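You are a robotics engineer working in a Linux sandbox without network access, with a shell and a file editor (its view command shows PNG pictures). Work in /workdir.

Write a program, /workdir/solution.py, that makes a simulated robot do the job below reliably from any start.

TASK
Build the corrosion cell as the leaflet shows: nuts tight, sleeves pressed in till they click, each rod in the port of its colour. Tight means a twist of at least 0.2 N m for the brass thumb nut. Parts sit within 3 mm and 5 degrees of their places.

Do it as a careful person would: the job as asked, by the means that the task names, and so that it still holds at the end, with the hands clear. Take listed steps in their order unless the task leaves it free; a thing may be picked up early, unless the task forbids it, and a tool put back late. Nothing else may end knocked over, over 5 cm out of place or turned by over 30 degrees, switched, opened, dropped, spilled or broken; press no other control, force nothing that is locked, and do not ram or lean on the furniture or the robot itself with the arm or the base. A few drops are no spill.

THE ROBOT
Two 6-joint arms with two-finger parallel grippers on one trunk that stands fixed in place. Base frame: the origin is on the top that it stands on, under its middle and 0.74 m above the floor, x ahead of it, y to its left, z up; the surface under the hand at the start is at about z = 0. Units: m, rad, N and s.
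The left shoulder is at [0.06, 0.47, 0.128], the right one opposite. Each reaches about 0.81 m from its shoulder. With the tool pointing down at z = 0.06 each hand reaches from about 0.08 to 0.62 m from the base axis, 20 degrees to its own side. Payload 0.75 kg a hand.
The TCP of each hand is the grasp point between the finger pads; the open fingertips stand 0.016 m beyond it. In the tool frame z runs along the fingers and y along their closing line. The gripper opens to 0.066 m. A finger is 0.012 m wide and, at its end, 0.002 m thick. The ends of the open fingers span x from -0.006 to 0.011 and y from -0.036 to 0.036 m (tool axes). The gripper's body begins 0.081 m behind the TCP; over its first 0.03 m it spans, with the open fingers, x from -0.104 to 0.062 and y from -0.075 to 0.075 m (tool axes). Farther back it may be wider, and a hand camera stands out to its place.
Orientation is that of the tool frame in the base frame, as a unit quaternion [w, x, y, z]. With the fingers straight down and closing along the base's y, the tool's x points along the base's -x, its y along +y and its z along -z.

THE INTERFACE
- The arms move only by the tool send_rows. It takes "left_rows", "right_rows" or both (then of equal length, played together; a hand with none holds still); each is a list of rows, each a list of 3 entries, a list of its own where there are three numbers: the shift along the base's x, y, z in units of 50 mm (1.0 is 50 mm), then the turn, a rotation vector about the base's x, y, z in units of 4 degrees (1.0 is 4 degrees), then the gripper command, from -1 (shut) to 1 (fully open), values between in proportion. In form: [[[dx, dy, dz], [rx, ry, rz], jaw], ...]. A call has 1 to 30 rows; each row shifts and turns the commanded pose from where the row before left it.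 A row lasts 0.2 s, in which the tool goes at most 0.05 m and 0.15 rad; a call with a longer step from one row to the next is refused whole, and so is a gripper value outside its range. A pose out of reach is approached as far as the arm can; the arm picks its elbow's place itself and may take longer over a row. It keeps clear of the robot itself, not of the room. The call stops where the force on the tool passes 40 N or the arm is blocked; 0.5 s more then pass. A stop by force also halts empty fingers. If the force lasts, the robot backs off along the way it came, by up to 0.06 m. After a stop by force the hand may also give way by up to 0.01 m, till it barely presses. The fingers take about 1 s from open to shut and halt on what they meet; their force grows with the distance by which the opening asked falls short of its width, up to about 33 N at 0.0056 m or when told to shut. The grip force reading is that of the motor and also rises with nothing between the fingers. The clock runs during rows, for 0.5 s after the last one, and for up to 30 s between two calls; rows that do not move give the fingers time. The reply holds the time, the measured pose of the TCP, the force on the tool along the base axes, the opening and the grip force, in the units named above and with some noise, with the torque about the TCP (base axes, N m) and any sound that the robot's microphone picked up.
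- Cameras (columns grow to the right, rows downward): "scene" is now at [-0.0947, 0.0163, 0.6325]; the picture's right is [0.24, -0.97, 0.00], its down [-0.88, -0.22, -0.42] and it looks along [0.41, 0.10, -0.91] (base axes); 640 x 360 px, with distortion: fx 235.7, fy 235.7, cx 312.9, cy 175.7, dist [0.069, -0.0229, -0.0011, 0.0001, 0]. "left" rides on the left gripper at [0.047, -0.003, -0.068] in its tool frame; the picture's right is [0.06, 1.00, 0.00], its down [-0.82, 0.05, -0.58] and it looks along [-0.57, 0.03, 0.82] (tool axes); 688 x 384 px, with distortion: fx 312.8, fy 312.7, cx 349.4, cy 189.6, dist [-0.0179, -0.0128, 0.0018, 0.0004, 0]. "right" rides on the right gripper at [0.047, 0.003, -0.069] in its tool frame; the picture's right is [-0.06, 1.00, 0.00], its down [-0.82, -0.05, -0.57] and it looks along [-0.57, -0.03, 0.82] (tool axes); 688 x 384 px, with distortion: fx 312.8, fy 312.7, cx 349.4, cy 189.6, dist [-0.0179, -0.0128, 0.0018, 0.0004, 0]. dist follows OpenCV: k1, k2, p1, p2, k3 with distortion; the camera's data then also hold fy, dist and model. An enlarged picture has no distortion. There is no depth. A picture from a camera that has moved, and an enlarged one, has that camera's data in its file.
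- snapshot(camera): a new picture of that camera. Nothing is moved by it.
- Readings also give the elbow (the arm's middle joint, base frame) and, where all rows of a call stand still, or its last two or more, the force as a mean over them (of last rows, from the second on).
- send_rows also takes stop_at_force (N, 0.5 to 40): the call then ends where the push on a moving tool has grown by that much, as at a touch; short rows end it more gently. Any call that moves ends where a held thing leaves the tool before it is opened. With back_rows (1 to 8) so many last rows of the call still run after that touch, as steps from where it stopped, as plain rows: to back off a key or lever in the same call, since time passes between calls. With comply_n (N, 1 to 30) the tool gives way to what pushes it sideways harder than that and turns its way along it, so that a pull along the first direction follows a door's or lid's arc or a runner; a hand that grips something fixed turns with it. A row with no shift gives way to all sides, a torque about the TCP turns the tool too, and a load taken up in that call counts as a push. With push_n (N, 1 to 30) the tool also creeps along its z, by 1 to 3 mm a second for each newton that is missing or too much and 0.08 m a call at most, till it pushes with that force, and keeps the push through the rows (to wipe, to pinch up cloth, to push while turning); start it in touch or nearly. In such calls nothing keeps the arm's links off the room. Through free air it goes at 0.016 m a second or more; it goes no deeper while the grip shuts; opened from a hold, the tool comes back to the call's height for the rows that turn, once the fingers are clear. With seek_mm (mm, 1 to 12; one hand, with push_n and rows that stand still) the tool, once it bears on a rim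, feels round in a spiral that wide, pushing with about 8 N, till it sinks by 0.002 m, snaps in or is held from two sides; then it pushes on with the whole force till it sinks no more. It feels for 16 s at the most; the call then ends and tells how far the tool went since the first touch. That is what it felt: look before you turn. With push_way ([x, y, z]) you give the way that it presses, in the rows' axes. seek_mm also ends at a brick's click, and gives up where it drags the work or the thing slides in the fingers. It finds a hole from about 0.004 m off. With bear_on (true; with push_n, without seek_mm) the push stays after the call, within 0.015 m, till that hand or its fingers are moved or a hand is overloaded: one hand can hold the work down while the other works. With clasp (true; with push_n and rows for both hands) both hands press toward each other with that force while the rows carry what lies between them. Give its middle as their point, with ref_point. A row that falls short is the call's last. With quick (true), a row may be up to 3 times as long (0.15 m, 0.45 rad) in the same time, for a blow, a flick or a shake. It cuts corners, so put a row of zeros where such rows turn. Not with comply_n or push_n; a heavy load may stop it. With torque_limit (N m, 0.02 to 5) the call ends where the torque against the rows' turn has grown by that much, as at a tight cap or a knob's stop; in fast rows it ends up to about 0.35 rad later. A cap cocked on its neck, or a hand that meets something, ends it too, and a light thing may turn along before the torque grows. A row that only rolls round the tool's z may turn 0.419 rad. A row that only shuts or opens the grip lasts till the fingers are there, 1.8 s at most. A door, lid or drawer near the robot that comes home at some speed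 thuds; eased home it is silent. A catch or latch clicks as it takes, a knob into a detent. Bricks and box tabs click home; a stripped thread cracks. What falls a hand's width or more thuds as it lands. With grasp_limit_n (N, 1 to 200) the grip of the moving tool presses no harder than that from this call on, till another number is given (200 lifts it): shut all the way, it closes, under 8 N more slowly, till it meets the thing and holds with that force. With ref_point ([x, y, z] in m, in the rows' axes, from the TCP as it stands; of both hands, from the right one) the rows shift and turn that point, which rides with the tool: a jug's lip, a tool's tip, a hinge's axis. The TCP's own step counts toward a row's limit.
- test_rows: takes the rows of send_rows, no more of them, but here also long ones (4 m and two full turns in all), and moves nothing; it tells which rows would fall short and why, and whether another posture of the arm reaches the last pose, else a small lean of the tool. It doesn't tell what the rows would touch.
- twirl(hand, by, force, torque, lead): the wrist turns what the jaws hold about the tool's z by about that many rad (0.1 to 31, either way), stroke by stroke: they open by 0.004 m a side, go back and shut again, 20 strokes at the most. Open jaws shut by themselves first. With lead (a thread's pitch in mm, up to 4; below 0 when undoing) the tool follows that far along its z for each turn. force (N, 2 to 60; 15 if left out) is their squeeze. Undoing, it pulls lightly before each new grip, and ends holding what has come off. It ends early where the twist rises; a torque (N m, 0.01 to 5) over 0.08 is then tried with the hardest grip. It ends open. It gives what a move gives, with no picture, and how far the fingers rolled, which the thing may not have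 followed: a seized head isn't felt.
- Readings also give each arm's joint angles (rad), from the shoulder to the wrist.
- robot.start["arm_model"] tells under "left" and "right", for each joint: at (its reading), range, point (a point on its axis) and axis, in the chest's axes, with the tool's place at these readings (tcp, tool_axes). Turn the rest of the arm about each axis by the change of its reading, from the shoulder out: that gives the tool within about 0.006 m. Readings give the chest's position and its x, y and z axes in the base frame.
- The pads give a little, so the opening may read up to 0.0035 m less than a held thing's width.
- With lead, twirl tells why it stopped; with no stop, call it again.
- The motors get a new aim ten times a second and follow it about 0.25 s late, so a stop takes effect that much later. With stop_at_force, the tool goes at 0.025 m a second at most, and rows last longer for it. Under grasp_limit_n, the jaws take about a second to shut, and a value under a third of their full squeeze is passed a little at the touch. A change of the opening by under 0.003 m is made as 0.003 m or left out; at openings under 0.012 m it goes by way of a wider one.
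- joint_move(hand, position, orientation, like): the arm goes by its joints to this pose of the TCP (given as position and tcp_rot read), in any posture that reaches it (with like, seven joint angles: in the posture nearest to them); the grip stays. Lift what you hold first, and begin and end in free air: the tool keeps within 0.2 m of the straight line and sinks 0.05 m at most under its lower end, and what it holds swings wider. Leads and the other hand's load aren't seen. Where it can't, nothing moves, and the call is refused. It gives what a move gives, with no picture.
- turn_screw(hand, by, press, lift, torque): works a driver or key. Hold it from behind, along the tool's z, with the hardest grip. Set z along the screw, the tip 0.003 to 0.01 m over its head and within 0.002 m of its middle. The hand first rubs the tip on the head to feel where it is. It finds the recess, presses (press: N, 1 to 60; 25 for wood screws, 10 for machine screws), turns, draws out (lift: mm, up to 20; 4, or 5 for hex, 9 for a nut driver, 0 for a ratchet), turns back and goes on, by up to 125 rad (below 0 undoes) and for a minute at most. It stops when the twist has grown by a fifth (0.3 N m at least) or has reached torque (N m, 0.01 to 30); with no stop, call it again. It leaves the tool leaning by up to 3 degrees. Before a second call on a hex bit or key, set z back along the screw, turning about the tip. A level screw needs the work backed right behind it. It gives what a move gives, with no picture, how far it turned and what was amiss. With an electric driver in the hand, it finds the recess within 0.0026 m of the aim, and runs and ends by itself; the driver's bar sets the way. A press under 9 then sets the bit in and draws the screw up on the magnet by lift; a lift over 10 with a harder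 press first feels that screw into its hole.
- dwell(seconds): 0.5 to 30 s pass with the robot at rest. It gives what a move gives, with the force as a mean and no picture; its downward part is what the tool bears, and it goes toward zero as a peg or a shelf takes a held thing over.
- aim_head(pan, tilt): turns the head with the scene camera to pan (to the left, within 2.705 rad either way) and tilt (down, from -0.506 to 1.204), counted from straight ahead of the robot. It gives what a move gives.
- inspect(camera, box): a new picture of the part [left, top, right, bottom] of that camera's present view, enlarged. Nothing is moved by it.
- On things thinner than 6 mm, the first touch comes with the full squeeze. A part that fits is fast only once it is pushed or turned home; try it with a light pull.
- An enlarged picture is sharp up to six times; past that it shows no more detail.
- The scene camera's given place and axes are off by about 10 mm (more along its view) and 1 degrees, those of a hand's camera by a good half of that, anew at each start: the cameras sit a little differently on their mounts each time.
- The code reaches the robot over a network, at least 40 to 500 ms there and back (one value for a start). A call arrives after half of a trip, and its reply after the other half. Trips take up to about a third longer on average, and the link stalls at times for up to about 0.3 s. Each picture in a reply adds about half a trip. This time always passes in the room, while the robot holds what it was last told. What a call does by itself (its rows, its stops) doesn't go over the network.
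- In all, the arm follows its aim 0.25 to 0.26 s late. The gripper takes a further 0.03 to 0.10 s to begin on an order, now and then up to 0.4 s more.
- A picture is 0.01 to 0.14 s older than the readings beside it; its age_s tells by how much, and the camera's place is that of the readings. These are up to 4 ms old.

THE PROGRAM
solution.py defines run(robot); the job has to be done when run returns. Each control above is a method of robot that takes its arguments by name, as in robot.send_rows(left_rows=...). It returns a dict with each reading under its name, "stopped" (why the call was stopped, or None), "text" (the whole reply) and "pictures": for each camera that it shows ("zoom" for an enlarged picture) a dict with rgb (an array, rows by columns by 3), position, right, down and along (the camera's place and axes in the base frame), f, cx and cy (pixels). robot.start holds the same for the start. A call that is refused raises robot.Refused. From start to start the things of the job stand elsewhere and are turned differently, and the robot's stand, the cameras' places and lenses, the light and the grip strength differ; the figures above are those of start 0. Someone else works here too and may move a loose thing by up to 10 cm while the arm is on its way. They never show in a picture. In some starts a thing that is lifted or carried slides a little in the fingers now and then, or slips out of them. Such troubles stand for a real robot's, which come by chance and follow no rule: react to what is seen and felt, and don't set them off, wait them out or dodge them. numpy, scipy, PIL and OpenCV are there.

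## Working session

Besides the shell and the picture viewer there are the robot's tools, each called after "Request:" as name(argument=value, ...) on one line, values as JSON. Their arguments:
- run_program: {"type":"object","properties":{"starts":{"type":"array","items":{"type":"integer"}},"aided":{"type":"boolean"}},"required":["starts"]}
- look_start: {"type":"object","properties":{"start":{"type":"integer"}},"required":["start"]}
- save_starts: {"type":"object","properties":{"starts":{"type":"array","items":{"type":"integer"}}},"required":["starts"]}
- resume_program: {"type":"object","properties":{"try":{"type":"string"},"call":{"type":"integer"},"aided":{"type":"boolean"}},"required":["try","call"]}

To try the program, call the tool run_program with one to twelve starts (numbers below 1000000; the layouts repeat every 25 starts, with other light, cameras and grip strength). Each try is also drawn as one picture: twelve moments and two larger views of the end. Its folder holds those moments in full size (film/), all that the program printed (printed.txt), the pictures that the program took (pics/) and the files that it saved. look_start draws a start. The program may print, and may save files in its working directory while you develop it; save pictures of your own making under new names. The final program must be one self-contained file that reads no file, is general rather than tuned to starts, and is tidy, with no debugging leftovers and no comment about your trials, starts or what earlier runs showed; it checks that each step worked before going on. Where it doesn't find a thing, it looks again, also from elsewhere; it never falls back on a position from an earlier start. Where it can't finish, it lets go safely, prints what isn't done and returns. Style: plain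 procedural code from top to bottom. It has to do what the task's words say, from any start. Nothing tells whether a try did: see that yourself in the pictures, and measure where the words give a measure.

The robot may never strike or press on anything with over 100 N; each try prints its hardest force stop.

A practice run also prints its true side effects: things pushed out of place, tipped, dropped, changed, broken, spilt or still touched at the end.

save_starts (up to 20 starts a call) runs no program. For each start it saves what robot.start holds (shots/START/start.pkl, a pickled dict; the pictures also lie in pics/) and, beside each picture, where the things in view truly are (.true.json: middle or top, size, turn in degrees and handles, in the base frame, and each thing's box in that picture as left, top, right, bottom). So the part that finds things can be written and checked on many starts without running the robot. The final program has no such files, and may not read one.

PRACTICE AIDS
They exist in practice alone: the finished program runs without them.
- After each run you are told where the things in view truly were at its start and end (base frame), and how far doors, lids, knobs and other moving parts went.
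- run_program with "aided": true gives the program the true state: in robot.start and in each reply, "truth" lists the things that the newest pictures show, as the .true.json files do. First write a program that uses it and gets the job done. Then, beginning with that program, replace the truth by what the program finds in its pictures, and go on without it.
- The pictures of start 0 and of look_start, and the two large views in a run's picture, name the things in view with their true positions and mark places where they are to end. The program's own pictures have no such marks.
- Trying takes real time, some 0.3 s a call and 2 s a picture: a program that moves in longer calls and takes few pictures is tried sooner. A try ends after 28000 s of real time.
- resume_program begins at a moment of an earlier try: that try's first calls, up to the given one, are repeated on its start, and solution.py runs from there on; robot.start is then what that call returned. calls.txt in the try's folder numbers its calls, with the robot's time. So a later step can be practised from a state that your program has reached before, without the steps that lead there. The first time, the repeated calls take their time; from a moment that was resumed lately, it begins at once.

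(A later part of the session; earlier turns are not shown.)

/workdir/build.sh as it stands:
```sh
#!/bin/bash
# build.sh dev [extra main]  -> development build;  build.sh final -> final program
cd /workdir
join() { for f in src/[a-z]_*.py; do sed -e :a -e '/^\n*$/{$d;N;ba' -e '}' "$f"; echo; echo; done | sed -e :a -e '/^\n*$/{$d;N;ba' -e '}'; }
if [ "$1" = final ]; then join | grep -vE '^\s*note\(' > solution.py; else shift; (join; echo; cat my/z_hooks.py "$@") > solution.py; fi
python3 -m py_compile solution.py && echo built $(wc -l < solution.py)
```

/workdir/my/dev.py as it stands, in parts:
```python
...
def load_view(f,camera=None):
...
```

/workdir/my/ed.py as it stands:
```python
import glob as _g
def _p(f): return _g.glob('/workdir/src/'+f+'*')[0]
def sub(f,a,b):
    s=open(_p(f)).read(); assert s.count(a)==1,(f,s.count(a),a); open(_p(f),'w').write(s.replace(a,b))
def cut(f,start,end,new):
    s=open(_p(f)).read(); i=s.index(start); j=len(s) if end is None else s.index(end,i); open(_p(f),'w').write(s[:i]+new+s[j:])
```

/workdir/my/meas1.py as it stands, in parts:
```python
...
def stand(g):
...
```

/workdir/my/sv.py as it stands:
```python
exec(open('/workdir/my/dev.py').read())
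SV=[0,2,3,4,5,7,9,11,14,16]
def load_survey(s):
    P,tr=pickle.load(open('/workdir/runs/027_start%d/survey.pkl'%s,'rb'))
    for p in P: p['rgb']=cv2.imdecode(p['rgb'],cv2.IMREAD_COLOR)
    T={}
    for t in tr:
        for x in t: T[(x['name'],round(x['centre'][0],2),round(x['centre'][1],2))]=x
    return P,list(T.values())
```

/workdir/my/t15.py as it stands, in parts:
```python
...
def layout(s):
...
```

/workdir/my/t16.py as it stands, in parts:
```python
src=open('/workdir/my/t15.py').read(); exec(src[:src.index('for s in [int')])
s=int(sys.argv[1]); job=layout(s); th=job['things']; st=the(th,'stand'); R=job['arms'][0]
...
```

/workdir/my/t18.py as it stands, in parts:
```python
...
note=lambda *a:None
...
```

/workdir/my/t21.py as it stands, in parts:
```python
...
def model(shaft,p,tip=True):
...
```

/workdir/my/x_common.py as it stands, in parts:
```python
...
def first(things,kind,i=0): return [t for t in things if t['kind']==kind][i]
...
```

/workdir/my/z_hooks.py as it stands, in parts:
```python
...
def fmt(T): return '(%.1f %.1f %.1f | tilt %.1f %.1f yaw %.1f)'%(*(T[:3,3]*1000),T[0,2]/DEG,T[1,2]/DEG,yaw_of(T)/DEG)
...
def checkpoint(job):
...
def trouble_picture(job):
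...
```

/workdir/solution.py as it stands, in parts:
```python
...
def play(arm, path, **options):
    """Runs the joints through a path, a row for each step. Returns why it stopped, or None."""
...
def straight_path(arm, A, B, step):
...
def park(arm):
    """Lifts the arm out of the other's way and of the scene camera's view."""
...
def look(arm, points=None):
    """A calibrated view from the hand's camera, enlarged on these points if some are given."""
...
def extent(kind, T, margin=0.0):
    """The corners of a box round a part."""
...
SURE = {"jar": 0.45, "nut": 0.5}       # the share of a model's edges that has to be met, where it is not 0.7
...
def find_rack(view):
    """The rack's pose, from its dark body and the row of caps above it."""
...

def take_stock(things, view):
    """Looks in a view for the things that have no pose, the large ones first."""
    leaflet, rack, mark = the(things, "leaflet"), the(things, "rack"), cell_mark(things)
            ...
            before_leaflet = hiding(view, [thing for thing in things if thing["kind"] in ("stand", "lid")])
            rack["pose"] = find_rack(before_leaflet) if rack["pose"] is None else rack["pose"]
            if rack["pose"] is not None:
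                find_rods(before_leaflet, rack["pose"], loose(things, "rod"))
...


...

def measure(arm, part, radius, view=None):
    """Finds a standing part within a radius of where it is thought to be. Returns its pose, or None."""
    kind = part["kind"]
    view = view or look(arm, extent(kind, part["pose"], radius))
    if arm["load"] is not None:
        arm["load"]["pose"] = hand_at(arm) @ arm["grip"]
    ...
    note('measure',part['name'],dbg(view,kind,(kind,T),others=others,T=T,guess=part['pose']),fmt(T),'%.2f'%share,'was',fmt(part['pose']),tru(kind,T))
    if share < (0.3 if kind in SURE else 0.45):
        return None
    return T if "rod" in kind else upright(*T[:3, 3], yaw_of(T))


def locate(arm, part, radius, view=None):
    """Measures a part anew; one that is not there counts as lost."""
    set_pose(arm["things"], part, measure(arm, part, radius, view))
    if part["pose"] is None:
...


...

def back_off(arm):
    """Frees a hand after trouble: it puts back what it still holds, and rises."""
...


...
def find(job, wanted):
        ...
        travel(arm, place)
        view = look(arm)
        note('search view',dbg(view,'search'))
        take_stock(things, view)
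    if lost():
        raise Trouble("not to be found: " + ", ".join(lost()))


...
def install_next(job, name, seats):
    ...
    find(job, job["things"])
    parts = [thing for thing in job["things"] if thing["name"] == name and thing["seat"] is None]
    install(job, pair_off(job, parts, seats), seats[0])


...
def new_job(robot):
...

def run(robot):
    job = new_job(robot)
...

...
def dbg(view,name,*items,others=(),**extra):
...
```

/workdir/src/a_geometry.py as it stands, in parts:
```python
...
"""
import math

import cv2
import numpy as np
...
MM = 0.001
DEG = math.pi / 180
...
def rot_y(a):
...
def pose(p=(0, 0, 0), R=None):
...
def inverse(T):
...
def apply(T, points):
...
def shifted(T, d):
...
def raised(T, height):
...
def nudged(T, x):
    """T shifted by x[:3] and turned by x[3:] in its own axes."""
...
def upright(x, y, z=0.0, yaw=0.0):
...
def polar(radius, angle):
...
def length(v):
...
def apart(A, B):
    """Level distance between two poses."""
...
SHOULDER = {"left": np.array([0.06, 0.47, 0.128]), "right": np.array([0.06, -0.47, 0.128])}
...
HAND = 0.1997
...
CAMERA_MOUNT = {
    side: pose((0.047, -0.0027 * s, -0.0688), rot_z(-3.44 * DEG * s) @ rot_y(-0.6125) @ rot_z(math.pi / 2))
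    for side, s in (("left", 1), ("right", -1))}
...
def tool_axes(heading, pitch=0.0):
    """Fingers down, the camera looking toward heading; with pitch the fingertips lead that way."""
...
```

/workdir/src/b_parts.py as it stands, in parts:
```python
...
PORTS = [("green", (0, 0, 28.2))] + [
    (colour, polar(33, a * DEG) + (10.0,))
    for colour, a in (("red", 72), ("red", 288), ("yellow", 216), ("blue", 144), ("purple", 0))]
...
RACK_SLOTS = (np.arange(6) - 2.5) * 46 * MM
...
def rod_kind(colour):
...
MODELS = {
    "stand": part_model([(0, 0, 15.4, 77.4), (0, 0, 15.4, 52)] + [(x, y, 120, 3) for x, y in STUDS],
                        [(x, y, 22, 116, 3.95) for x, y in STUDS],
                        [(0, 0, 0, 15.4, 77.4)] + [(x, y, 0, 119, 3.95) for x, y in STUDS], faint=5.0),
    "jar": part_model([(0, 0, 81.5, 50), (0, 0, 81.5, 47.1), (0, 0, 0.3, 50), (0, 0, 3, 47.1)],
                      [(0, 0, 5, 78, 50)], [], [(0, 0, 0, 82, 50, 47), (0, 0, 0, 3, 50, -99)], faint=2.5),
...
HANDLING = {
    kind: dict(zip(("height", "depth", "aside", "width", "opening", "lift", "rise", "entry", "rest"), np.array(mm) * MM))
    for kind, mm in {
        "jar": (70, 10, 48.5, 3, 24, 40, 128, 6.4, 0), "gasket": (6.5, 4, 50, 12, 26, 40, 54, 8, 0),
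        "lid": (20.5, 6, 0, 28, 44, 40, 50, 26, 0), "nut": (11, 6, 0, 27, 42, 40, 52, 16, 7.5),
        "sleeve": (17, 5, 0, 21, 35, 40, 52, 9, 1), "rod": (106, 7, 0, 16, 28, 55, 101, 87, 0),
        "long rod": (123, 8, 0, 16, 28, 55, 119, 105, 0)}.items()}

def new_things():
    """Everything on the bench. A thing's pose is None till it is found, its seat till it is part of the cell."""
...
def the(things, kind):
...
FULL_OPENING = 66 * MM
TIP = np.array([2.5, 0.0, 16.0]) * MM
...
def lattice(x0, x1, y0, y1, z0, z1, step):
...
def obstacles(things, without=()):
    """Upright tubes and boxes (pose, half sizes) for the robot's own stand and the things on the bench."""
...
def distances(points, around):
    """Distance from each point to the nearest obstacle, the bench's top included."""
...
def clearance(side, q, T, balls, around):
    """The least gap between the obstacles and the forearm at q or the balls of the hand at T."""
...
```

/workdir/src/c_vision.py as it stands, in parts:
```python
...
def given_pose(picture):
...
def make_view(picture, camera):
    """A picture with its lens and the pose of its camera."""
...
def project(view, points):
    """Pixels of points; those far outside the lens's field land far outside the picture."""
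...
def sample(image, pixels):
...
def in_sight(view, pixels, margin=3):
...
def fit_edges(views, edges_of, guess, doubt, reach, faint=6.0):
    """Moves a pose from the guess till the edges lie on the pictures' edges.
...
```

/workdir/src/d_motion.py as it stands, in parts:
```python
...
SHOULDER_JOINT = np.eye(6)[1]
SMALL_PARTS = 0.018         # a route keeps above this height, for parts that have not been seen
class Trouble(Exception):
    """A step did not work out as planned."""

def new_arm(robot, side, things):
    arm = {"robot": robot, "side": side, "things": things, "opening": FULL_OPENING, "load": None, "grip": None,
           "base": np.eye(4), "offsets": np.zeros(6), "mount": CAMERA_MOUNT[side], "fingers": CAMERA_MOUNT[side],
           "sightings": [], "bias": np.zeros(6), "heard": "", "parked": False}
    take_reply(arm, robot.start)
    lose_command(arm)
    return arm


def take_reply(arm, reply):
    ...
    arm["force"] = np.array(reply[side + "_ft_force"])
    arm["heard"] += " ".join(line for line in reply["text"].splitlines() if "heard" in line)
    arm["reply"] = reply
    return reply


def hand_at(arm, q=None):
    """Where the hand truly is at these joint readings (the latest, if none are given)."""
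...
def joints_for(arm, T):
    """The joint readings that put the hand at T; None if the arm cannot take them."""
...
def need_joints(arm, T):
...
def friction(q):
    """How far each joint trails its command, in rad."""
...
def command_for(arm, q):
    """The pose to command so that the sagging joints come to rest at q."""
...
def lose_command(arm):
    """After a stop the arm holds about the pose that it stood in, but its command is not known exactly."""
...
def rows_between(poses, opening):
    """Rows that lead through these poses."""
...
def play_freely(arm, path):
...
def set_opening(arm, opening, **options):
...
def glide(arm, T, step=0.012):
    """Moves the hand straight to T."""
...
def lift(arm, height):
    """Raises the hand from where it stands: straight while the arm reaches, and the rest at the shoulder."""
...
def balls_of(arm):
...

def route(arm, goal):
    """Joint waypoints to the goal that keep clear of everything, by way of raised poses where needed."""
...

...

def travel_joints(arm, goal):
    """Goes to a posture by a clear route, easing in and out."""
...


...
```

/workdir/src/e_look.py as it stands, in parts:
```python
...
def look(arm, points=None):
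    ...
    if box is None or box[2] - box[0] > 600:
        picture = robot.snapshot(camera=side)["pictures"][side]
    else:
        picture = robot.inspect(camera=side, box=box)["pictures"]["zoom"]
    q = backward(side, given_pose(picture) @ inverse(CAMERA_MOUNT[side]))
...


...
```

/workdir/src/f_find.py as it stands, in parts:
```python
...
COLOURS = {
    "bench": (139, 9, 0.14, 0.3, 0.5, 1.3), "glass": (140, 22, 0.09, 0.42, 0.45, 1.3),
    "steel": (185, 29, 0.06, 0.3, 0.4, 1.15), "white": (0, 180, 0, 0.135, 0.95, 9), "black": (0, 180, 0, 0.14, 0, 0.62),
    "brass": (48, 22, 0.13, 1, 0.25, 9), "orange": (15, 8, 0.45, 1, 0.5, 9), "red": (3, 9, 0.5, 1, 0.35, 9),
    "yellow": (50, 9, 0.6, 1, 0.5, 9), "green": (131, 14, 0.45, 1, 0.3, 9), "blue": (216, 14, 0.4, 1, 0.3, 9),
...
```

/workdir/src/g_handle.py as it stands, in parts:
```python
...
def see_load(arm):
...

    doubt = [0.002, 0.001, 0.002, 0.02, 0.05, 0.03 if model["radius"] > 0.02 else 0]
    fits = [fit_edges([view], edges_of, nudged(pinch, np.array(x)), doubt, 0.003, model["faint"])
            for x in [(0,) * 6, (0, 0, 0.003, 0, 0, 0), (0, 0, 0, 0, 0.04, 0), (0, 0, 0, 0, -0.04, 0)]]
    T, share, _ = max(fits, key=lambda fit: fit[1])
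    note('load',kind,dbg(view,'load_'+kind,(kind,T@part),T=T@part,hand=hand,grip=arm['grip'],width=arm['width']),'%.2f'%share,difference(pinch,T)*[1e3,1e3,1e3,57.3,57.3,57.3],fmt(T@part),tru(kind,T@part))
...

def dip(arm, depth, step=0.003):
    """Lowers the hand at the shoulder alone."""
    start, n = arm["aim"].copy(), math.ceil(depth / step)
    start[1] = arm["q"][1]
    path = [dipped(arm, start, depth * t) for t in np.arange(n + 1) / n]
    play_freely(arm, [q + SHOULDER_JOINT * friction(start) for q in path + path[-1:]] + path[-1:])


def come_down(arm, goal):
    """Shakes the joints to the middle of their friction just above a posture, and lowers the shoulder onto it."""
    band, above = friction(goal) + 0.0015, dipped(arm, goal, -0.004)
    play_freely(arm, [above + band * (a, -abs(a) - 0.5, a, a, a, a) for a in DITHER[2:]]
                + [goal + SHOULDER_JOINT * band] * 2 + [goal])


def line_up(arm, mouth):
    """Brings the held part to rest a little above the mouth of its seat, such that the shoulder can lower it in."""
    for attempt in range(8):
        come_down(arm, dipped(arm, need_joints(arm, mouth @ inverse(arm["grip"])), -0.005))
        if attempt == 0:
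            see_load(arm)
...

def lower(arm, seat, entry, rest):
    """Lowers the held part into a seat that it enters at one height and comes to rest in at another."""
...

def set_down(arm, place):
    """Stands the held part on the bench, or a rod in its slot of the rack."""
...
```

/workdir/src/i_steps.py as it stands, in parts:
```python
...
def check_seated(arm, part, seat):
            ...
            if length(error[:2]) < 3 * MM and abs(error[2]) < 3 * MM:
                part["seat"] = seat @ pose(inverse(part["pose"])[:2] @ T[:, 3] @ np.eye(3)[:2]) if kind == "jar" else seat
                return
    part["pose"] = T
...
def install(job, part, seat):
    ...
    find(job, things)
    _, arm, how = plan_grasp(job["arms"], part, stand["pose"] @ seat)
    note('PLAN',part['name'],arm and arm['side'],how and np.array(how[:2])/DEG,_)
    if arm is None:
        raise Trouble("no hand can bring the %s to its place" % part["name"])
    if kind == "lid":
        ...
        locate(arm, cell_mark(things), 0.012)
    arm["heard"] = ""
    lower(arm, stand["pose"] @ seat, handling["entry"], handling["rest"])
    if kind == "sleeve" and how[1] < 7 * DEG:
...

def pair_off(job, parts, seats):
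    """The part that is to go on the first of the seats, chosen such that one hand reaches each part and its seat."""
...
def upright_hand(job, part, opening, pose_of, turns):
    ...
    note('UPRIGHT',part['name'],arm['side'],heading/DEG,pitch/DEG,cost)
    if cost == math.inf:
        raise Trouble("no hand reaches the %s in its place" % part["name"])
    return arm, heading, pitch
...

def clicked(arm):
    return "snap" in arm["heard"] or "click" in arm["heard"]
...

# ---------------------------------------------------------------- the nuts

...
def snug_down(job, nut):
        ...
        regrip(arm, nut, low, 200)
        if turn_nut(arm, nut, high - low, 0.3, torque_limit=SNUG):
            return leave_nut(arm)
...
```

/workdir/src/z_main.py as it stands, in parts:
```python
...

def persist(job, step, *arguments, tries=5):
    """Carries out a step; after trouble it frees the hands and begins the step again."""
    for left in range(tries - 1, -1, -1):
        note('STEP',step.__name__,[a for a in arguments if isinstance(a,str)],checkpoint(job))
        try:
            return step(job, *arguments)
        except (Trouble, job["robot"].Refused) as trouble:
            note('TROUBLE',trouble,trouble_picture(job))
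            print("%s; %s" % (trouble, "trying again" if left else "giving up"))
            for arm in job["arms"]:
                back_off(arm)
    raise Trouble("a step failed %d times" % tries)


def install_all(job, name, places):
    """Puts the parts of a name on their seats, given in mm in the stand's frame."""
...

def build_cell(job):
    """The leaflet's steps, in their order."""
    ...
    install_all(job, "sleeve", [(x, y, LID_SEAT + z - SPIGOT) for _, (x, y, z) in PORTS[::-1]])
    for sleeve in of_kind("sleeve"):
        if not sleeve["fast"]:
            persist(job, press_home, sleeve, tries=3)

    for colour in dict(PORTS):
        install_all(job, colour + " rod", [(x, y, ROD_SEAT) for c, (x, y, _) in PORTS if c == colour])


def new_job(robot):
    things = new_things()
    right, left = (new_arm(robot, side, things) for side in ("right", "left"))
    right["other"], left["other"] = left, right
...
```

```bash
cd /workdir; cat > my/e1.py <<'EOF'
exec(open('/workdir/my/ed.py').read())
# ---- sounds
sub('d_motion','''def new_arm(robot, side, things):
    arm = {"robot": robot, "side": side, "things": things, "opening": FULL_OPENING, "load": None, "grip": None,
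           "base": np.eye(4), "offsets": np.zeros(6), "mount": CAMERA_MOUNT[side], "fingers": CAMERA_MOUNT[side],
           "sightings": [], "bias": np.zeros(6), "heard": "", "parked": False}
    take_reply(arm, robot.start)
    lose_command(arm)
    return arm
''','''def new_arm(robot, side, things, sounds):
    arm = {"robot": robot, "side": side, "things": things, "sounds": sounds, "opening": FULL_OPENING, "load": None,
           "grip": None, "base": np.eye(4), "offsets": np.zeros(6), "mount": CAMERA_MOUNT[side], "parked": False,
           "fingers": CAMERA_MOUNT[side], "sightings": [], "bias": np.zeros(6), "drift": np.zeros(3)}
    take_reply(arm, robot.start)
    lose_command(arm)
    return arm


def listen(arm, reply):
    for line in reply["text"].splitlines():
        if "heard" in line:
            arm["sounds"] += re.findall(r"snap|click|pop", line)
    return reply


def clicks(arm):
    """How many push fits have been heard to click home and not to pop out again."""
    return len(arm["sounds"]) - 2 * arm["sounds"].count("pop")
''')
sub('d_motion','''    arm["heard"] += " ".join(line for line in reply["text"].splitlines() if "heard" in line)
    arm["reply"] = reply
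    return reply
''','''    arm["reply"] = reply
    return listen(arm, reply)
''')
sub('a_geometry','import math\n','import math\nimport re\n')
sub('e_look','''robot.snapshot(camera=side)["pictures"][side]''','''listen(arm, robot.snapshot(camera=side))["pictures"][side]''')
sub('e_look','''robot.inspect(camera=side, box=box)["pictures"]["zoom"]''','''listen(arm, robot.inspect(camera=side, box=box))["pictures"]["zoom"]''')
sub('z_main','''    things = new_things()
    right, left = (new_arm(robot, side, things) for side in ("right", "left"))''','''    things, sounds = new_things(), []
    right, left = (new_arm(robot, side, things, sounds) for side in ("right", "left"))''')

# ---- route
cut('d_motion','def route(arm, goal):','def travel_joints','''def ways_up(arm, q, gap):
    """Ever longer chains of postures that rise from q: straight where that is clear, else aslant or at the shoulder."""
    chains = [[q]]
    for height in (0.04, 0.04, 0.05, 0.06, 0.07):
        last = chains[-1][-1]
        sideways = [(0, 0)] + [polar(0.4 * height, a) for a in np.arange(6) * math.pi / 3]
        ups = [joints_for(arm, shifted(hand_at(arm, last), (x, y, height))) for x, y in sideways]
        ups = [up for up in ups if up is not None and up[2] > 0.45 and abs(up - last).max() < 0.8]
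        ups.append(last + (0, -0.12, 0, 0, min(0.1, max(0, 2.12 - last[4])), 0))
        rooms = [min(0.025, gap(up), 0.006 + gap((last + up) / 2), 0.009 + gap((3 * last + up) / 4)) for up in ups]
        chains.append(chains[-1] + [next(up for up, room in zip(ups, rooms) if room > max(rooms) - 0.003)])
    return chains


def route(arm, goal):
    """Joint waypoints to the goal that keep clear of everything, by way of raised poses where needed."""
    side, start, balls = arm["side"], arm["aim"], balls_of(arm)
    tubes, boxes = obstacles(arm["things"], [arm["load"]])
    around = np.vstack([tubes, (0, 0, -1, SMALL_PARTS, 9, -1)]), boxes
    gap = lambda q: clearance(side, q, hand_at(arm, q), balls, around)
    ends = [(hand_at(arm, q)[:3, 3], min(gap(q), 0.015) - 0.002) for q in (start, goal)]

    def is_clear(a, b, margin):
        n = 2 + int(length((b - a) * (0.6, 0.6, 0.45, 0.2, 0.22, 0.11)) / 0.012)
        for t in sorted(np.arange(1, n + 1) / n, key=lambda t: (t * 7.3) % 1):
            q = a + (b - a) * t
            p = hand_at(arm, q)[:3, 3]
            if gap(q) < min([margin] + [g + 0.15 * max(0, length(p - e) - 0.02) for e, g in ends]):
                return False
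        return True

    ups, downs = ways_up(arm, start, gap), ways_up(arm, goal, gap)
    for margin in (0.022, 0.01, 0.003):
        blocked_legs = set()
        for i, j in sorted(np.ndindex(6, 6), key=lambda ij: (sum(ij), abs(ij[0] - ij[1]))):
            way = ups[i] + downs[j][::-1]
            legs = [(tuple(a), tuple(b)) for a, b in zip(way, way[1:])]
            if blocked_legs.isdisjoint(legs):
                bad = next((leg for leg in legs[i:] + legs[:i] if not is_clear(*np.array(leg), margin)), None)
                if bad is None:
                    note('route',margin,i,j) if margin<0.02 else 0
                    return way
                blocked_legs.add(bad)
    raise Trouble("the %s arm finds no clear way" % side)


''')

# ---- see_load
sub('g_handle','''    doubt = [0.002, 0.001, 0.002, 0.02, 0.05, 0.03 if model["radius"] > 0.02 else 0]
    fits = [fit_edges([view], edges_of, nudged(pinch, np.array(x)), doubt, 0.003, model["faint"])
            for x in [(0,) * 6, (0, 0, 0.003, 0, 0, 0), (0, 0, 0, 0, 0.04, 0), (0, 0, 0, 0, -0.04, 0)]]
''','''    spin = 0.03 if model["radius"] > 0.02 else 0
    fits = [fit_edges([view], edges_of, pinch @ pose((0, 0, slide), rot_y(swing)),
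                      [0.002, 0.001, 0.002, 0.4 * lean, lean, spin], 0.003, model["faint"])
            for slide, swing, lean in [(0, 0, 0.006), (0.003, 0, 0.006), (0, 0, 0.05), (0.003, 0, 0.05),
                                       (0, 0.04, 0.05), (0, -0.04, 0.05)]]
''')

# ---- lowering
cut('g_handle','def dip(arm','def come_down','''def dip(arm, depth, step=0.003):
    """Lowers the hand at the shoulder alone."""
    start, n = arm["aim"].copy(), math.ceil(depth / step)
    start[1] = arm["q"][1]
    path = [dipped(arm, start, depth * t) for t in np.arange(n + 1) / n]
    play_freely(arm, [q + SHOULDER_JOINT * friction(start) for q in path + path[-1:]] + path[-1:])


def rub_in(arm, depth):
    """Presses lightly at the shoulder while waist and wrist circle, so that a part on the rim of its seat drops in."""
    start = arm["aim"].copy()
    start[1] = arm["q"][1]
    end, band = dipped(arm, start, depth), friction(start)
    levers = length((foot_at(arm) - SHOULDER[arm["side"]])[:2]), length(arm["grip"][:3, 3] + (0, 0, HAND))
    path = [end + (math.cos(a) * (band[0] + r / levers[0]), band[1], 0, 0, math.sin(a) * (band[4] + r / levers[1]), 0)
            for a, r in zip(np.arange(20) * math.pi / 3, np.interp(np.arange(20), (0, 7, 13, 19), (1, 2.5, 2.5, 0)) * MM)]
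    play_freely(arm, path + [end + SHOULDER_JOINT * band, end])


''')
sub('g_handle','''need_joints(arm, mouth @ inverse(arm["grip"])), -0.005))''','''need_joints(arm, mouth @ inverse(arm["grip"])), -0.005 if attempt else -0.008))''')
cut('g_handle','def lower(arm','def set_down','''def enter(arm, mouth, depth):
    """Brings the held part this deep into the mouth of its seat."""
    above = lambda: foot_at(arm)[2] - mouth[2, 3]
    for _ in range(3):
        glide(arm, raised(mouth, 0.012) @ inverse(arm["grip"]))
        line_up(arm, mouth)
        dip(arm, above() + depth + 0.001)
        note('dipped to %.1f of %.1f'%(above()*1e3,-depth*1e3),(foot_at(arm)-mouth[:3,3])*1e3,arm['force'])
        for press in (0.006, 0.009):
            if above() > -0.6 * depth:
                rub_in(arm, press)
                note('rubbed to %.1f'%(above()*1e3),(foot_at(arm)-mouth[:3,3])*1e3,arm['force'])
        if above() < -0.55 * depth:
            return
    raise Trouble("the %s does not enter its seat" % arm["load"]["name"])


def lower(arm, seat, entry, rest):
    """Lowers the held part into a seat that it enters at one height and comes to rest in at another.

    A nut or a sleeve fits its seat closely and so shows how far the arm is off, which is allowed for from then on.
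    """
    height = lambda: foot_at(arm)[2] - seat[2, 3]
    seat = shifted(seat, arm["drift"])
    enter(arm, raised(seat, entry), min(entry - rest, 0.01))
    if arm["load"]["kind"] in ("nut", "sleeve") and seat[2, 3] > 0.05:
        arm["drift"] = np.clip(arm["drift"] + 0.5 * (foot_at(arm) - seat[:3, 3]) * (1, 1, 0), -1.3 * MM, 1.3 * MM)
    for beyond in (0.002, 0.006, 0.011):
        if height() > rest + 1.2 * MM:
            sink(arm, raised(seat, rest - beyond) @ inverse(arm["grip"]))
    if height() > rest + 3.5 * MM:
        see_load(arm)
    note('lowered to %.1f'%(height()*1e3),(foot_at(arm)-seat[:3,3])*1e3,'drift',arm['drift']*1e3)
    if height() > rest + 3.5 * MM:
        raise Trouble("the %s sticks above its seat" % arm["load"]["name"])


def let_go(arm):
    """Eases the push without pulling at the part, opens the fingers and rises."""
    part = arm["load"]
    part["pose"] = hand_at(arm) @ arm["grip"]
    play_freely(arm, [dipped(arm, arm["q"], 0.002)] * 2)
    set_opening(arm, HANDLING[part["kind"]]["width"] + LOOSE)
    arm["load"] = None
    lift(arm, 0.05)


''')
sub('b_parts','''"rod": (106, 7, 0, 16, 28, 55, 101, 87, 0),''','''"rod": (106, 7, 0, 16, 28, 55, 101, 87, 1),''')
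sub('b_parts','''55, 119, 105, 0)}''','''55, 119, 105, 1)}''')

# ---- install / pressing
cut('i_steps','''    arm["heard"] = ""
    lower(''','def pair_off','''    before = clicks(arm)
    lower(arm, stand["pose"] @ seat, handling["entry"], handling["rest"])
    if kind == "sleeve" and how[1] < 7 * DEG:
        press(arm, stand["pose"] @ seat @ inverse(arm["grip"]), before)
    let_go(arm)
    part["fast"] = clicks(arm) > before if kind == "sleeve" else kind != "nut"
    if clicks(arm) < before:
        in_port(things, "sleeve", seat)["fast"] = False
    check_seated(arm, part, raised(seat, 0.0 if part["fast"] else handling["rest"]))


''')
sub('i_steps','''    _, arm, how = plan_grasp(job["arms"], part, stand["pose"] @ seat)
    note('PLAN',part['name'],arm and arm['side'],how and np.array(how[:2])/DEG,_)''','''    cost, arm, how = plan_grasp(job["arms"], part, stand["pose"] @ seat)
    note('PLAN',part['name'],arm and arm['side'],how and np.array(how[:2])/DEG,cost)''')
sub('i_steps','''    if arm is None:
        raise Trouble("no hand can bring''','''    if cost == math.inf:
        raise Trouble("no hand can bring''')
sub('i_steps','''                part["seat"] = seat @ pose(inverse(part["pose"])[:2] @ T[:, 3] @ np.eye(3)[:2]) if kind == "jar" else seat
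''','''                x, y, _ = apply(inverse(part["pose"]), T[:3, 3])
                part["seat"] = seat @ pose((x, y, 0)) if kind == "jar" else seat
''')
cut('i_steps','def clicked(arm)','# ---------------------------------------------------------------- the nuts','''# The height, on each part, of the face that the fingertips press on, and their opening for it.
PRESSING = {"sleeve": (0.0225, 0.0125), "rod": (0.113, 0.008), "long rod": (0.131, 0.008)}


def in_port(things, kind, seat):
    """The sleeve or rod that sits on the axis of a seat, or None."""
    return next((t for t in things if kind in t["kind"] and t["seat"] is not None and apart(t["seat"], seat) < 0.01), None)


def press(arm, T, before):
    """Pushes the hand ever harder toward a point below T, till one more click is heard or the fingers slide on."""
    for depth in np.arange(0.006, 0.052, 0.005):
        if clicks(arm) > before or arm["force"][2] > 31 or hand_at(arm)[2, 3] < T[2, 3] - 0.003:
            return
        sink(arm, raised(T, -depth))


def fingertips_on(part, heading, pitch):
    R = tool_axes(heading, pitch)
    return pose(apply(part["pose"], (0, 0, PRESSING[part["kind"]][0])) - R @ TIP, R)


def press_home(job, sleeve):
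    """Presses with the fingertips on a sleeve that stands in its port, or on the cap of the rod in it."""
    part = in_port(job["things"], "rod", sleeve["seat"]) or sleeve
    arm, heading, pitch = hover_over(job, part, PRESSING[part["kind"]][1], fingertips_on, HEADINGS)
    T, before = fingertips_on(part, heading, pitch), clicks(arm)
    close_in(arm, raised(T, 0.005 if part is sleeve else 0.013))
    dip(arm, hand_at(arm)[2, 3] - T[2, 3] + 0.002)
    press(arm, T, before)
    glide(arm, hand_at(arm))
    lift(arm, 0.05)
    if clicks(arm) > before:
        sleeve["fast"] = True


''')
cut('z_main','def persist','def install_all','''def persist(job, step, *arguments, tries=5):
    """Carries out a step; after trouble it frees the hands and begins the step again."""
    for attempt in range(tries):
        try:
            for arm in job["arms"] if attempt else ():
                back_off(arm)
            note('STEP',step.__name__,[a for a in arguments if isinstance(a,str)],checkpoint(job))
            return step(job, *arguments)
        except (Trouble, job["robot"].Refused) as trouble:
            note('TROUBLE',trouble,trouble_picture(job))
            print("Trouble:", trouble)
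    raise Trouble("a step failed %d times" % tries)


''')
sub('z_main','''def build_cell(job):''','''def press_sleeves(job):
    """Presses on the sleeves, on those in doubt first, till there has been a click for every one."""
    sleeves, arm = [thing for thing in job["things"] if thing["kind"] == "sleeve"], job["arms"][0]
    for also_fast in (False, False, True):
        for sleeve in sleeves:
            if clicks(arm) < len(sleeves) and (also_fast or not sleeve["fast"]):
                persist(job, press_home, sleeve, tries=3)
    for sleeve in sleeves:
        sleeve["fast"] = sleeve["fast"] or clicks(arm) >= len(sleeves)


def build_cell(job):''')
sub('z_main','''    for sleeve in of_kind("sleeve"):
        if not sleeve["fast"]:
            persist(job, press_home, sleeve, tries=3)
''','''    press_sleeves(job)
''')
sub('z_main','''for c, (x, y, _) in PORTS if c == colour])
''','''for c, (x, y, _) in PORTS if c == colour])
        press_sleeves(job)
''')
EOF
python3 my/e1.py && ./build.sh dev && sed -i 's/    job=pickle.load(open(\(.*\)))\[.job.\]; return job/    job=pickle.load(open(\1))["job"]; return job/' my/t18.py && time python3 my/t18.py | grep -v '^   \|^start\|^goal'
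```

```text
built 2021
032_start13 3.102959517373881 [300. -10.] leaflet (510.0 36.0 0.0 | tilt 0.00 0.00 yaw -2.00)
ok
032_start19 4.65998320991965 [120.  20.] leaflet (456.0 4.0 0.0 | tilt 0.00 0.00 yaw 2.00)
ok
032_start18 2.66482180946259 [290. -10.] leaflet (454.0 42.0 0.0 | tilt 0.00 0.00 yaw 2.00)
ok
real	0m9.649s
user	0m8.108s
sys	0m1.585s
```

```bash
cd /workdir; cat > my/e2.py <<'EOF'
exec(open('/workdir/my/ed.py').read())
sub('z_main','''for c, (x, y, _) in PORTS if c == colour])
        press_sleeves(job)
''','''for c, (x, y, _) in PORTS if c == colour])
    press_sleeves(job)
''')
EOF
python3 my/e2.py; cat > my/t26.py <<'EOF'
exec(open('/workdir/my/dev.py').read())
import time
note=lambda *a:None
job=pickle.load(open('/workdir/runs/032_start19/states/562.pkl','rb'))['job']; arm=job['arms'][0]
goal=np.array([-0.55, -0.35, 1.5, 0.0, 1.75, 0.0])
t=time.time(); route(arm,goal); print(time.time()-t)
EOF
python3 my/t26.py; cat my/t13.py | head -40; grep -h END runs/032*/log.txt
```

```text
0.1858975887298584
exec(open('/workdir/my/sv.py').read())
import time
V='-v' in sys.argv
def note(*a):
    if V: print(*a)
ims=[]
for s in [int(a) for a in sys.argv[1:] if a.isdigit()] or SV:
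    P,T=load_survey(s); v=mosaic(P[1:],given_pose(P[0])); t0=time.time(); painted(v,'white')
    things=new_things(); take_stock(things,v)
    rods=[t for t in things if 'colour' in t and t['pose'] is not None]
    print(s,'%.1fs'%(time.time()-t0),''.join(t['colour'][0] for t in sorted(rods,key=lambda r:-r['pose'][1,3])),'missing',[t['kind'] for t in things if t['pose'] is None])
    pickle.dump(things,open('/workdir/runs/027_start%d/things.pkl'%s,'wb'))
    w=hiding(v,things[:2]); im=draw(v,[(MODELS[t['kind']],t['pose']) for t in things if t['kind'] in MODELS and t['pose'] is not None]); im[w['hidden']>0]//=2
    ims.append(im[:760,330:1800])
sheet(ims,2,size=(800,414))
[870|1411|3016] END rss 282 MB cpu 99
[1004|1736|3339] END rss 329 MB cpu 119
[270|546|910] END rss 282 MB cpu 65
[905|1814|3422] END rss 296 MB cpu 110
[1042|1819|3568] END rss 289 MB cpu 119
[577|1067|1986] END rss 299 MB cpu 81
[1005|1705|3513] END rss 282 MB cpu 111
[913|1798|3521] END rss 310 MB cpu 109
[922|1802|3521] END rss 328 MB cpu 103
[887|1432|3043] END rss 330 MB cpu 114
[1303|2144|4440] END rss 331 MB cpu 118
[862|1710|3392] END rss 329 MB cpu 107
```

```bash
cd /workdir; time python3 my/t13.py
```

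```text
0 10.9s rybgrp missing []
2 7.8s rybgrp missing ['sleeve']
3 7.5s rybgrp missing []
4 7.1s rybgrp missing []
5 7.7s rybgrp missing []
7 9.6s rybgrp missing []
9 10.3s rybgrp missing []
11 9.7s rybgrp missing []
14 9.4s rybgrp missing []
16 7.4s rybgrp missing []
real	1m38.248s
user	1m40.339s
sys	0m0.654s
```

```bash
cd /workdir; grep TROUBLE runs/032*/log.txt | sed -E 's/runs.032_start//; s/.log.txt//; s/File.*//' | cut -c1-120; cat > my/t27.py <<'EOF'
exec(open('/workdir/my/dev.py').read())
import re
def cap_hue(view,kind,T):
    z=HANDLING[kind]["height"]
    pts=apply(T,lattice(-0.003,0.003,-0.003,0.003,z-0.014,z+0.002,0.003))
    px=project(view,pts); px=px[in_sight(view,px)]
    if len(px)<3: return None
    hsv=cv2.cvtColor(sample(view['rgb'],px[None]),cv2.COLOR_RGB2HSV)[0]
    votes={c:int(((abs((hsv[:,0]-COLOURS[c][0]+180)%360-180)<22)&(hsv[:,1]>0.25)).sum()) for c in dict(PORTS)}
    return votes,len(px),np.median(hsv,axis=0)
res={}
for f in sorted(glob.glob('/workdir/runs/032_start*/log.txt')):
    for l in open(f):
        m=re.search(r'measure (\w+) rod #(\d+)',l)
        if m:
            p=glob.glob(os.path.dirname(f)+'/dbg/%03d_*.pkl'%int(m[2]))[0]; v=load_view(p); r=cap_hue(v,rod_kind(m[1]),v['T'])
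            if r is None: print('none',p); continue
            res.setdefault(m[1],[]).append((r[0][m[1]]/r[1],max(x for c,x in r[0].items() if c!=m[1])/r[1],r[1],*r[2]))
for c,x in res.items(): x=np.array(x); print(c,len(x),'min',x.min(0),'max',x.max(0))
EOF
python3 my/t27.py
```

```text
11:[64|109|210] TROUBLE the left arm's views do not agree 
11:[606|1117|1986] TROUBLE the sleeve does not enter its seat 
13:[265|536|892] TROUBLE the right arm finds no clear way 
16:[113|232|410] TROUBLE the gasket is not where it was 
16:[512|1091|1922] TROUBLE the right arm finds no clear way 
16:[527|1120|1967] TROUBLE the right arm finds no clear way 
16:[709|1440|2708] TROUBLE the right arm finds no clear way 
16:[730|1484|2765] TROUBLE the right arm finds no clear way 
18:[76|141|294] TROUBLE the jar is not where it was 
18:[249|407|724] TROUBLE the right arm finds no clear way 
18:[263|443|763] TROUBLE the right arm finds no clear way 
18:[781|1402|2688] TROUBLE the right arm finds no clear way 
18:[812|1454|2768] TROUBLE the right arm finds no clear way 
18:[847|1506|2854] TROUBLE the right arm finds no clear way 
19:[165|284|520] TROUBLE the nut is not where it was 
19:[573|1061|1974] TROUBLE the right arm finds no clear way 
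2:[236|406|741] TROUBLE the nut does not enter its seat 
2:[698|1211|2427] TROUBLE the sleeve does not enter its seat 
3:[748|1483|2890] TROUBLE the right arm finds no clear way 
3:[777|1538|2973] TROUBLE the right arm finds no clear way 
5:[26|37|103] TROUBLE the stand is not where it was 
5:[186|297|591] TROUBLE the nut is not where it was 
5:[207|321|627] TROUBLE the right arm was stopped on its way: stopped in row 6 (right hand): the held thing left the too
7:[246|400|752] TROUBLE the right arm finds no clear way 
7:[276|444|814] TROUBLE the right arm finds no clear way 
7:[554|996|1902] TROUBLE a nut does not get tight 
7:[1062|1783|3719] TROUBLE the purple rod does not enter its seat 
7:[1154|1921|3976] TROUBLE the purple rod sticks above its seat 
7:[1223|2025|4231] TROUBLE the purple rod does not enter its seat 
9:[76|159|319] TROUBLE the jar is not where it was 
green 30 min [  1.     0.    63.   124.11   0.49  74.6 ] max [  1.     0.    63.   136.39   0.66 134.68]
red 74 min [ 1.    0.   63.    1.65  0.62 67.04] max [  1.     0.    63.     5.32   0.79 191.57]
yellow 30 min [  1.     0.    63.    42.16   0.69 120.17] max [  1.     0.    63.    49.31   0.87 252.48]
blue 30 min [  1.     0.    63.   216.34   0.45  76.41] max [  1.     0.    63.   224.06   0.72 154.  ]
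purple 33 min [  0.81   0.    63.   261.53   0.3   72.83] max [  1.     0.    63.   279.07   0.49 169.02]
```

```bash
cd /workdir; cat > my/e3.py <<'EOF'
exec(open('/workdir/my/ed.py').read())
sub('g_handle','''def measure(arm, part, radius, view=None):
    """Finds a standing part within a radius of where it is thought to be. Returns its pose, or None."""
    kind = part["kind"]
    view = view or look(arm, extent(kind, part["pose"], radius))
''','''def shows_colour(view, rod, T):
    """Whether the cap of a rod at T has the colour that it should have."""
    z = HANDLING[rod["kind"]]["height"]
    pixels = project(view, apply(T, lattice(-0.003, 0.003, -0.003, 0.003, z - 0.014, z + 0.002, 0.003)))
    hue, saturation, _ = cv2.cvtColor(sample(view["rgb"], pixels[None]), cv2.COLOR_RGB2HSV)[0].T
    right = (abs((hue - COLOURS[rod["colour"]][0] + 180) % 360 - 180) < 24) & (saturation > 0.18)
    return right.sum() >= 0.3 * in_sight(view, pixels).sum()


def measure(arm, part, radius):
    """Finds a standing part within a radius of where it is thought to be. Returns its pose, or None."""
    kind = part["kind"]
    view = look(arm, extent(kind, part["pose"], radius))
''')
sub('g_handle','''    if share < (0.3 if kind in SURE else 0.45):
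        return None''','''    if share < (0.3 if kind in SURE else 0.45) or "rod" in kind and not shows_colour(view, part, T):
        return None''')
sub('g_handle','def locate(arm, part, radius, view=None):','def locate(arm, part, radius):')
sub('g_handle','measure(arm, part, radius, view))','measure(arm, part, radius))')
sub('g_handle','''def back_off(arm):''','''def set_down_here(arm):
    """Lowers the held part onto whatever is under it, and lets go."""
    T = hand_at(arm, arm["aim"])
    play(arm, straight_path(arm, T, raised(T, -foot_at(arm)[2] - 0.003), 0.005), stop_at_force=6)
    let_go(arm)


def back_off(arm):''')
sub('f_find','''def take_stock(things, view):
    """Looks in a view for the things that have no pose, the large ones first."""''','''def take_stock(things, view, whole=True):
    """Looks in a view, of the whole bench or of a part of it, for the things that have no pose; the large ones first."""''')
sub('f_find','''            rack["pose"] = find_rack(before_leaflet) if rack["pose"] is None else rack["pose"]
''','''            found = find_rack(before_leaflet) if whole or rack["pose"] is None else None
            rack["pose"] = rack["pose"] if found is None else found
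''')
sub('h_survey','''        view = look(arm)
        note('search view',dbg(view,'search'))
        take_stock(things, view)
''','''        view = look(arm)
        note('search view',dbg(view,'search'))
        take_stock(things, view, whole=False)
''')
cut('z_main','def run(robot):','''    parts = [thing''','''def clear_the_hands(job):
    for arm in job["arms"]:
        if arm["load"] is not None:
            back_off(arm)
        park(arm)


def free_the_hands(job):
    for arm in job["arms"]:
        if arm["load"] is not None:
            set_down_here(arm)
        park(arm)


def run(robot):
    job = new_job(robot)
    try:
        persist(job, clear_the_view)
        persist(job, calibrate_all)
        build_cell(job)
    except Trouble as trouble:
        print("Stopped:", trouble)
    for step, tries in ((clear_the_hands, 3), (free_the_hands, 1)):
        try:
            persist(job, step, tries=tries)
        except Trouble:
            print("The hands are not clear.")
''')
EOF
python3 my/e3.py && ./build.sh dev && python3 -m pyflakes solution.py 2>&1 | head; cp -r src my/backup/src_033
```

```text
built 2050
python3.13: No module named pyflakes
```

```bash
cd /workdir; cat > my/mock.py <<'EOF'
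# kinematic mock of the whole job: python3 my/mock.py seed layouts...
src=open('/workdir/my/t15.py').read(); exec(src[:src.index('for s in [int')])
import traceback
LOG=[]
def note(*a):
    if a[0] in('TROUBLE','route'): LOG.append(' '.join(map(str,a[:4])))
    if a[0]=='PLAN': LOG.append('%s%s%.0f'%(a[1][0],(a[2] or 'X')[0].upper(),a[3][1] if a[2] else 0))
dbg=fmt=tru=checkpoint=trouble_picture=lambda *a,**k:''
class Refused(Exception): pass
rng=np.random.default_rng(int(sys.argv[1]))
def play(arm,path,**o):
    cmds=[arm['command']]+[command_for(arm,q) for q in path]; rows_between(cmds,arm['opening']); arm['parked']=False
    arm['aim']=np.array(path[-1]); arm['q']=arm['aim'].copy(); arm['command']=cmds[-1]; arm['force']=np.zeros(3)
    tip=apply(hand_at(arm),TIP); near=min((t for t in arm['things'] if t['kind'] in HANDLING and t['pose'] is not None),key=lambda t:abs(apart(t['pose'],pose(tip))-HANDLING[t['kind']]['aside'])+abs(tip[2]-t['pose'][2,3]-HANDLING[t['kind']]['height']))
    arm['width']=arm['opening'] if arm['opening']>0 else HANDLING[(arm['load'] or near)['kind']]['width']
    if 'torque_limit' in o and nut_height(near)<=1e-6: return 'torque'
    s=arm['load'] or near
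    if s['kind']=='sleeve' and not s.get('snapped') and (hand_at(arm)@arm['grip'])[2,3]>0.05 and abs(tip[2]-(0.117 if apart(pose(tip),the(arm['things'],'stand')['pose'])>0.015 else 0.135)-(-0.012 if arm['load'] else 0))<0.003 and apart(pose(tip),the(arm['things'],'stand')['pose'])<0.045 and (not arm['load'] or rng.random()<0.3):
        s['snapped']=True; arm['sounds'].append('snap')
def regain_command(arm): arm['sure']=True
def look(arm,points=None): pass
def see_load(arm): pass
def measure(arm,part,radius): return part['pose']
def find(job,wanted): pass
_print=print
for s in [int(a) for a in sys.argv[2:]] or range(20):
    job=layout(s); th=job['things']; job['robot'].Refused=Refused; LOG.clear(); t0=time.time()
    if the(th,'stand')['pose'] is None: continue
    for t in [t for t in th if t['pose'] is None]:
        while t['pose'] is None:
            T=upright(rng.uniform(0.15,0.45),rng.uniform(-0.4,0.3))
            if 'rod' in t['kind']: t['pose']=the(th,'rack')['pose']@pose((0,min(RACK_SLOTS,key=lambda y:-min(apart(the(th,'rack')['pose']@pose((0,y,0)),r['pose']) for r in th if 'colour' in r and r['pose'] is not None)),0.006))
            elif distances(T[None,:3,3]+(0,0,0.01),obstacles(th))[0]>0.02+MODELS[t['kind']]['radius']: t['pose']=T
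    if int(sys.argv[1]):
        movers=[t for t in th if t['kind'] in('jar','gasket','lid','nut','sleeve')]
        for t in [movers[i] for i in rng.permutation(len(movers))[:4]]:
            for _ in range(50):
                T=shifted(t['pose'],polar(rng.uniform(0.03,0.1),rng.uniform(0,7))+(0,))
                if distances(T[None,:3,3]+(0,0,0.01),obstacles(th,[t]))[0]>0.01+MODELS[t['kind']]['radius'] and T[0,3]>0.06: t['pose']=T; break
    print=lambda *a:None
    try:
        for a in job['arms']:
            a['reply']=job['robot'].start
            if hand_at(a)[2,3]<0.3: play(a,[a['aim']-SHOULDER_JOINT*0.3])
            park(a)
        build_cell(job); clear_the_hands(job); res='ok clicks %d'%clicks(job['arms'][0])
    except Trouble as t: res='FAILED %s'%t
    _print(s,'%.0fs'%(time.time()-t0),res,*LOG,flush=True)
EOF
(timeout 560 python3 my/mock.py 0 0 1 2 3 4 5 6 7 8 9 > my/m0.txt 2>&1 &); timeout 560 python3 my/mock.py 0 10 11 12 13 14 15 16 17 18 19 > my/m1.txt 2>&1; sleep 5; cut -c1-300 my/m0.txt my/m1.txt
```

```text
0 74s ok clicks 6 jL0 gL0 lL5 nR0 nR0 nR0 sL0 sL0 sR0 sR0 sL0 sR0 gR15 rR15 route 0.01 2 0 rR15 yR15 bR15 pR15
1 76s ok clicks 6 jL0 gL0 lL0 nR0 nR-5 nR0 sR0 sR0 sR5 sR0 sR0 sR-5 gR15 rR15 rR15 yR15 bR15 route 0.003 0 1 pR15
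2 48s FAILED a step failed 7 times jR0 gL0 lL15 nR0 nR0 nR0 sR10 sL10 sX0 TROUBLE no hand can bring the sleeve to its place  sX0 TROUBLE no hand can bring the sleeve to its place  sX0 TROUBLE no hand can bring the sleeve to its place  sX0 TROUBLE no hand can bring the sleeve to its place  sX0 TROUBL
10 82s ok clicks 6 jL0 gL0 lL0 nR0 nR0 nR-5 sR0 sL0 sL0 sR0 sR0 sR0 gR15 rR15 rR15 yR15 bR15 pR15
11 77s ok clicks 6 jL0 gL0 lL0 nR0 nR5 nR0 sR0 sL0 sR20 sR0 sL0 sR0 gR15 rR15 rR15 yR15 bR15 pR15
12 42s FAILED a step failed 7 times jR0 gL0 lL15 nR0 nR-10 nX0 TROUBLE no hand can bring the nut to its place  nX0 TROUBLE no hand can bring the nut to its place  nX0 TROUBLE no hand can bring the nut to its place  nX0 TROUBLE no hand can bring the nut to its place  nX0 TROUBLE no hand can bring the
13 35s FAILED a step failed 7 times jL0 gL0 lL5 nR35 nX0 TROUBLE no hand can bring the nut to its place  nX0 TROUBLE no hand can bring the nut to its place  nX0 TROUBLE no hand can bring the nut to its place  nX0 TROUBLE no hand can bring the nut to its place  nX0 TROUBLE no hand can bring the nut t
Traceback (most recent call last):
  File "/workdir/my/mock.py", line 44, in <module>
    if hand_at(a)[2,3]<0.3: play(a,[a['aim']-SHOULDER_JOINT*0.3])
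                            ~~~~^^^^^^^^^^^^^^^^^^^^^^^^^^^^^^^^^
  File "/workdir/my/mock.py", line 18, in play
    if s['kind']=='sleeve' and not s.get('snapped') and (hand_at(arm)@arm['grip'])[2,3]>0.05 and abs(tip[2]-(0.117 if apart(pose(tip),the(arm['things'],'stand')['pose'])>0.015 else 0.135)-(-0.012 if arm['load'] else 0))<0.003 and apart(pose(tip),the(arm['things'],'stand')['pose'])<0.045 and (not arm
                                                         ~~~~~~~~~~~~^~~~~~~~~~~~
ValueError: matmul: Input operand 1 does not have enough dimensions (has 0, gufunc core with signature (n?,k),(k,m?)->(n?,m?) requires 1)
```

```bash
cd /workdir; grep -h -A1 "] stock" runs/032*/log.txt | grep leaflet | cut -c1-80; cat > my/t28.py <<'EOF'
src=open('/workdir/my/t15.py').read(); exec(src[:src.index('for s in [int')])
out={}
for s in range(20):
    job=layout(s); p=job['robot'].start['pictures']['scene']; v=make_view(p,given_pose(p)); L=find_leaflet(v); th=job['things']
    out[s]=L; print(s,L is not None and fmt(L),'stand',the(th,'stand')['pose'] is not None and fmt(the(th,'stand')['pose']),[t['name'] for t in th if t['pose'] is None])
pickle.dump(out,open('/workdir/my/leaflets.pkl','wb'))
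EOF
python3 my/t28.py | sed 's/| tilt 0.00 0.00//g'
```

```text
   leaflet (456.0 58.0 0.0 | tilt 0.0 0.0 yaw 2.0)  
   leaflet (460.0 30.0 0.0 | tilt 0.0 0.0 yaw 0.0)  
   leaflet (510.0 36.0 0.0 | tilt 0.0 0.0 yaw -2.0)  
   leaflet (516.0 -26.0 0.0 | tilt 0.0 0.0 yaw 0.0)  
   leaflet (454.0 42.0 0.0 | tilt 0.0 0.0 yaw 2.0)  
   leaflet (456.0 4.0 0.0 | tilt 0.0 0.0 yaw 2.0)  
   leaflet (506.0 -46.0 0.0 | tilt 0.0 0.0 yaw 0.0)  
   leaflet (448.0 8.0 0.0 | tilt 0.0 0.0 yaw 0.0)  
   leaflet (462.0 72.0 0.0 | tilt 0.0 0.0 yaw 0.0)  
   leaflet (480.0 30.0 0.0 | tilt 0.0 0.0 yaw 0.0)  
   leaflet (498.0 36.0 0.0 | tilt 0.0 0.0 yaw 2.0)  
   leaflet (474.0 18.0 0.0 | tilt 0.0 0.0 yaw 0.0)  
0 (486.0 48.0 0.0  yaw -2.00) stand (163.0 -66.0 0.0  yaw 25.00) ['sleeve', 'sleeve', 'sleeve']
1 (360.0 32.0 0.0  yaw 0.00) stand (174.0 -1.0 0.0  yaw -13.00) ['sleeve', 'sleeve', 'sleeve']
2 (470.0 -32.0 0.0  yaw -2.00) stand (326.0 -60.0 0.0  yaw 2.00) ['sleeve', 'sleeve', 'sleeve']
3 (450.0 12.0 0.0  yaw 0.00) stand (201.0 11.0 0.0  yaw 174.00) ['sleeve', 'sleeve', 'sleeve']
4 (472.0 90.0 0.0  yaw 0.00) stand (242.0 -28.0 0.0  yaw -2.00) ['sleeve', 'sleeve', 'sleeve']
5 (444.0 26.0 0.0  yaw 0.00) stand (157.0 18.0 0.0  yaw -16.00) ['sleeve', 'sleeve', 'sleeve']
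6 (458.0 34.0 0.0  yaw 0.00) stand (307.0 -6.0 0.0  yaw -7.00) ['sleeve', 'sleeve', 'sleeve']
7 (522.0 -10.0 0.0  yaw 0.00) stand (330.0 0.0 0.0  yaw 0.00) ['sleeve', 'sleeve', 'sleeve']
8 (528.0 28.0 0.0  yaw -2.00) stand (279.0 2.0 0.0  yaw 85.00) ['sleeve', 'sleeve', 'sleeve']
9 (472.0 18.0 0.0  yaw -2.00) stand (186.0 11.0 0.0  yaw -174.00) ['sleeve', 'sleeve', 'sleeve']
10 (470.0 130.0 0.0  yaw -4.00) stand (165.0 -29.0 0.0  yaw -102.00) ['sleeve', 'sleeve', 'sleeve']
11 (468.0 36.0 0.0  yaw 0.00) stand (252.0 -6.0 0.0  yaw -3.00) ['sleeve', 'sleeve', 'sleeve']
12 (532.0 -44.0 0.0  yaw -2.00) stand (330.0 -50.0 0.0  yaw 0.00) ['sleeve', 'sleeve', 'sleeve']
13 (484.0 62.0 0.0  yaw -2.00) stand (330.0 0.0 0.0  yaw 0.00) ['sleeve', 'sleeve', 'sleeve']
14 (504.0 60.0 0.0  yaw 2.00) stand (386.0 -57.0 0.0  yaw 87.00) ['sleeve', 'sleeve', 'sleeve']
15 (500.0 24.0 0.0  yaw 4.00) stand (330.0 -50.0 0.0  yaw 0.00) ['sleeve', 'sleeve', 'sleeve']
16 (554.0 -14.0 0.0  yaw 0.00) stand (347.0 -42.0 0.0  yaw -4.00) ['sleeve', 'sleeve', 'sleeve']
17 (476.0 92.0 0.0  yaw 0.00) stand (173.0 -2.0 0.0  yaw 164.00) ['sleeve', 'sleeve', 'sleeve']
18 (474.0 58.0 0.0  yaw 0.00) stand (268.0 9.0 0.0  yaw 4.00) ['sleeve', 'sleeve', 'sleeve']
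19 (454.0 10.0 0.0  yaw 0.00) stand (298.0 0.0 0.0  yaw -1.00) ['sleeve', 'sleeve', 'sleeve']
```

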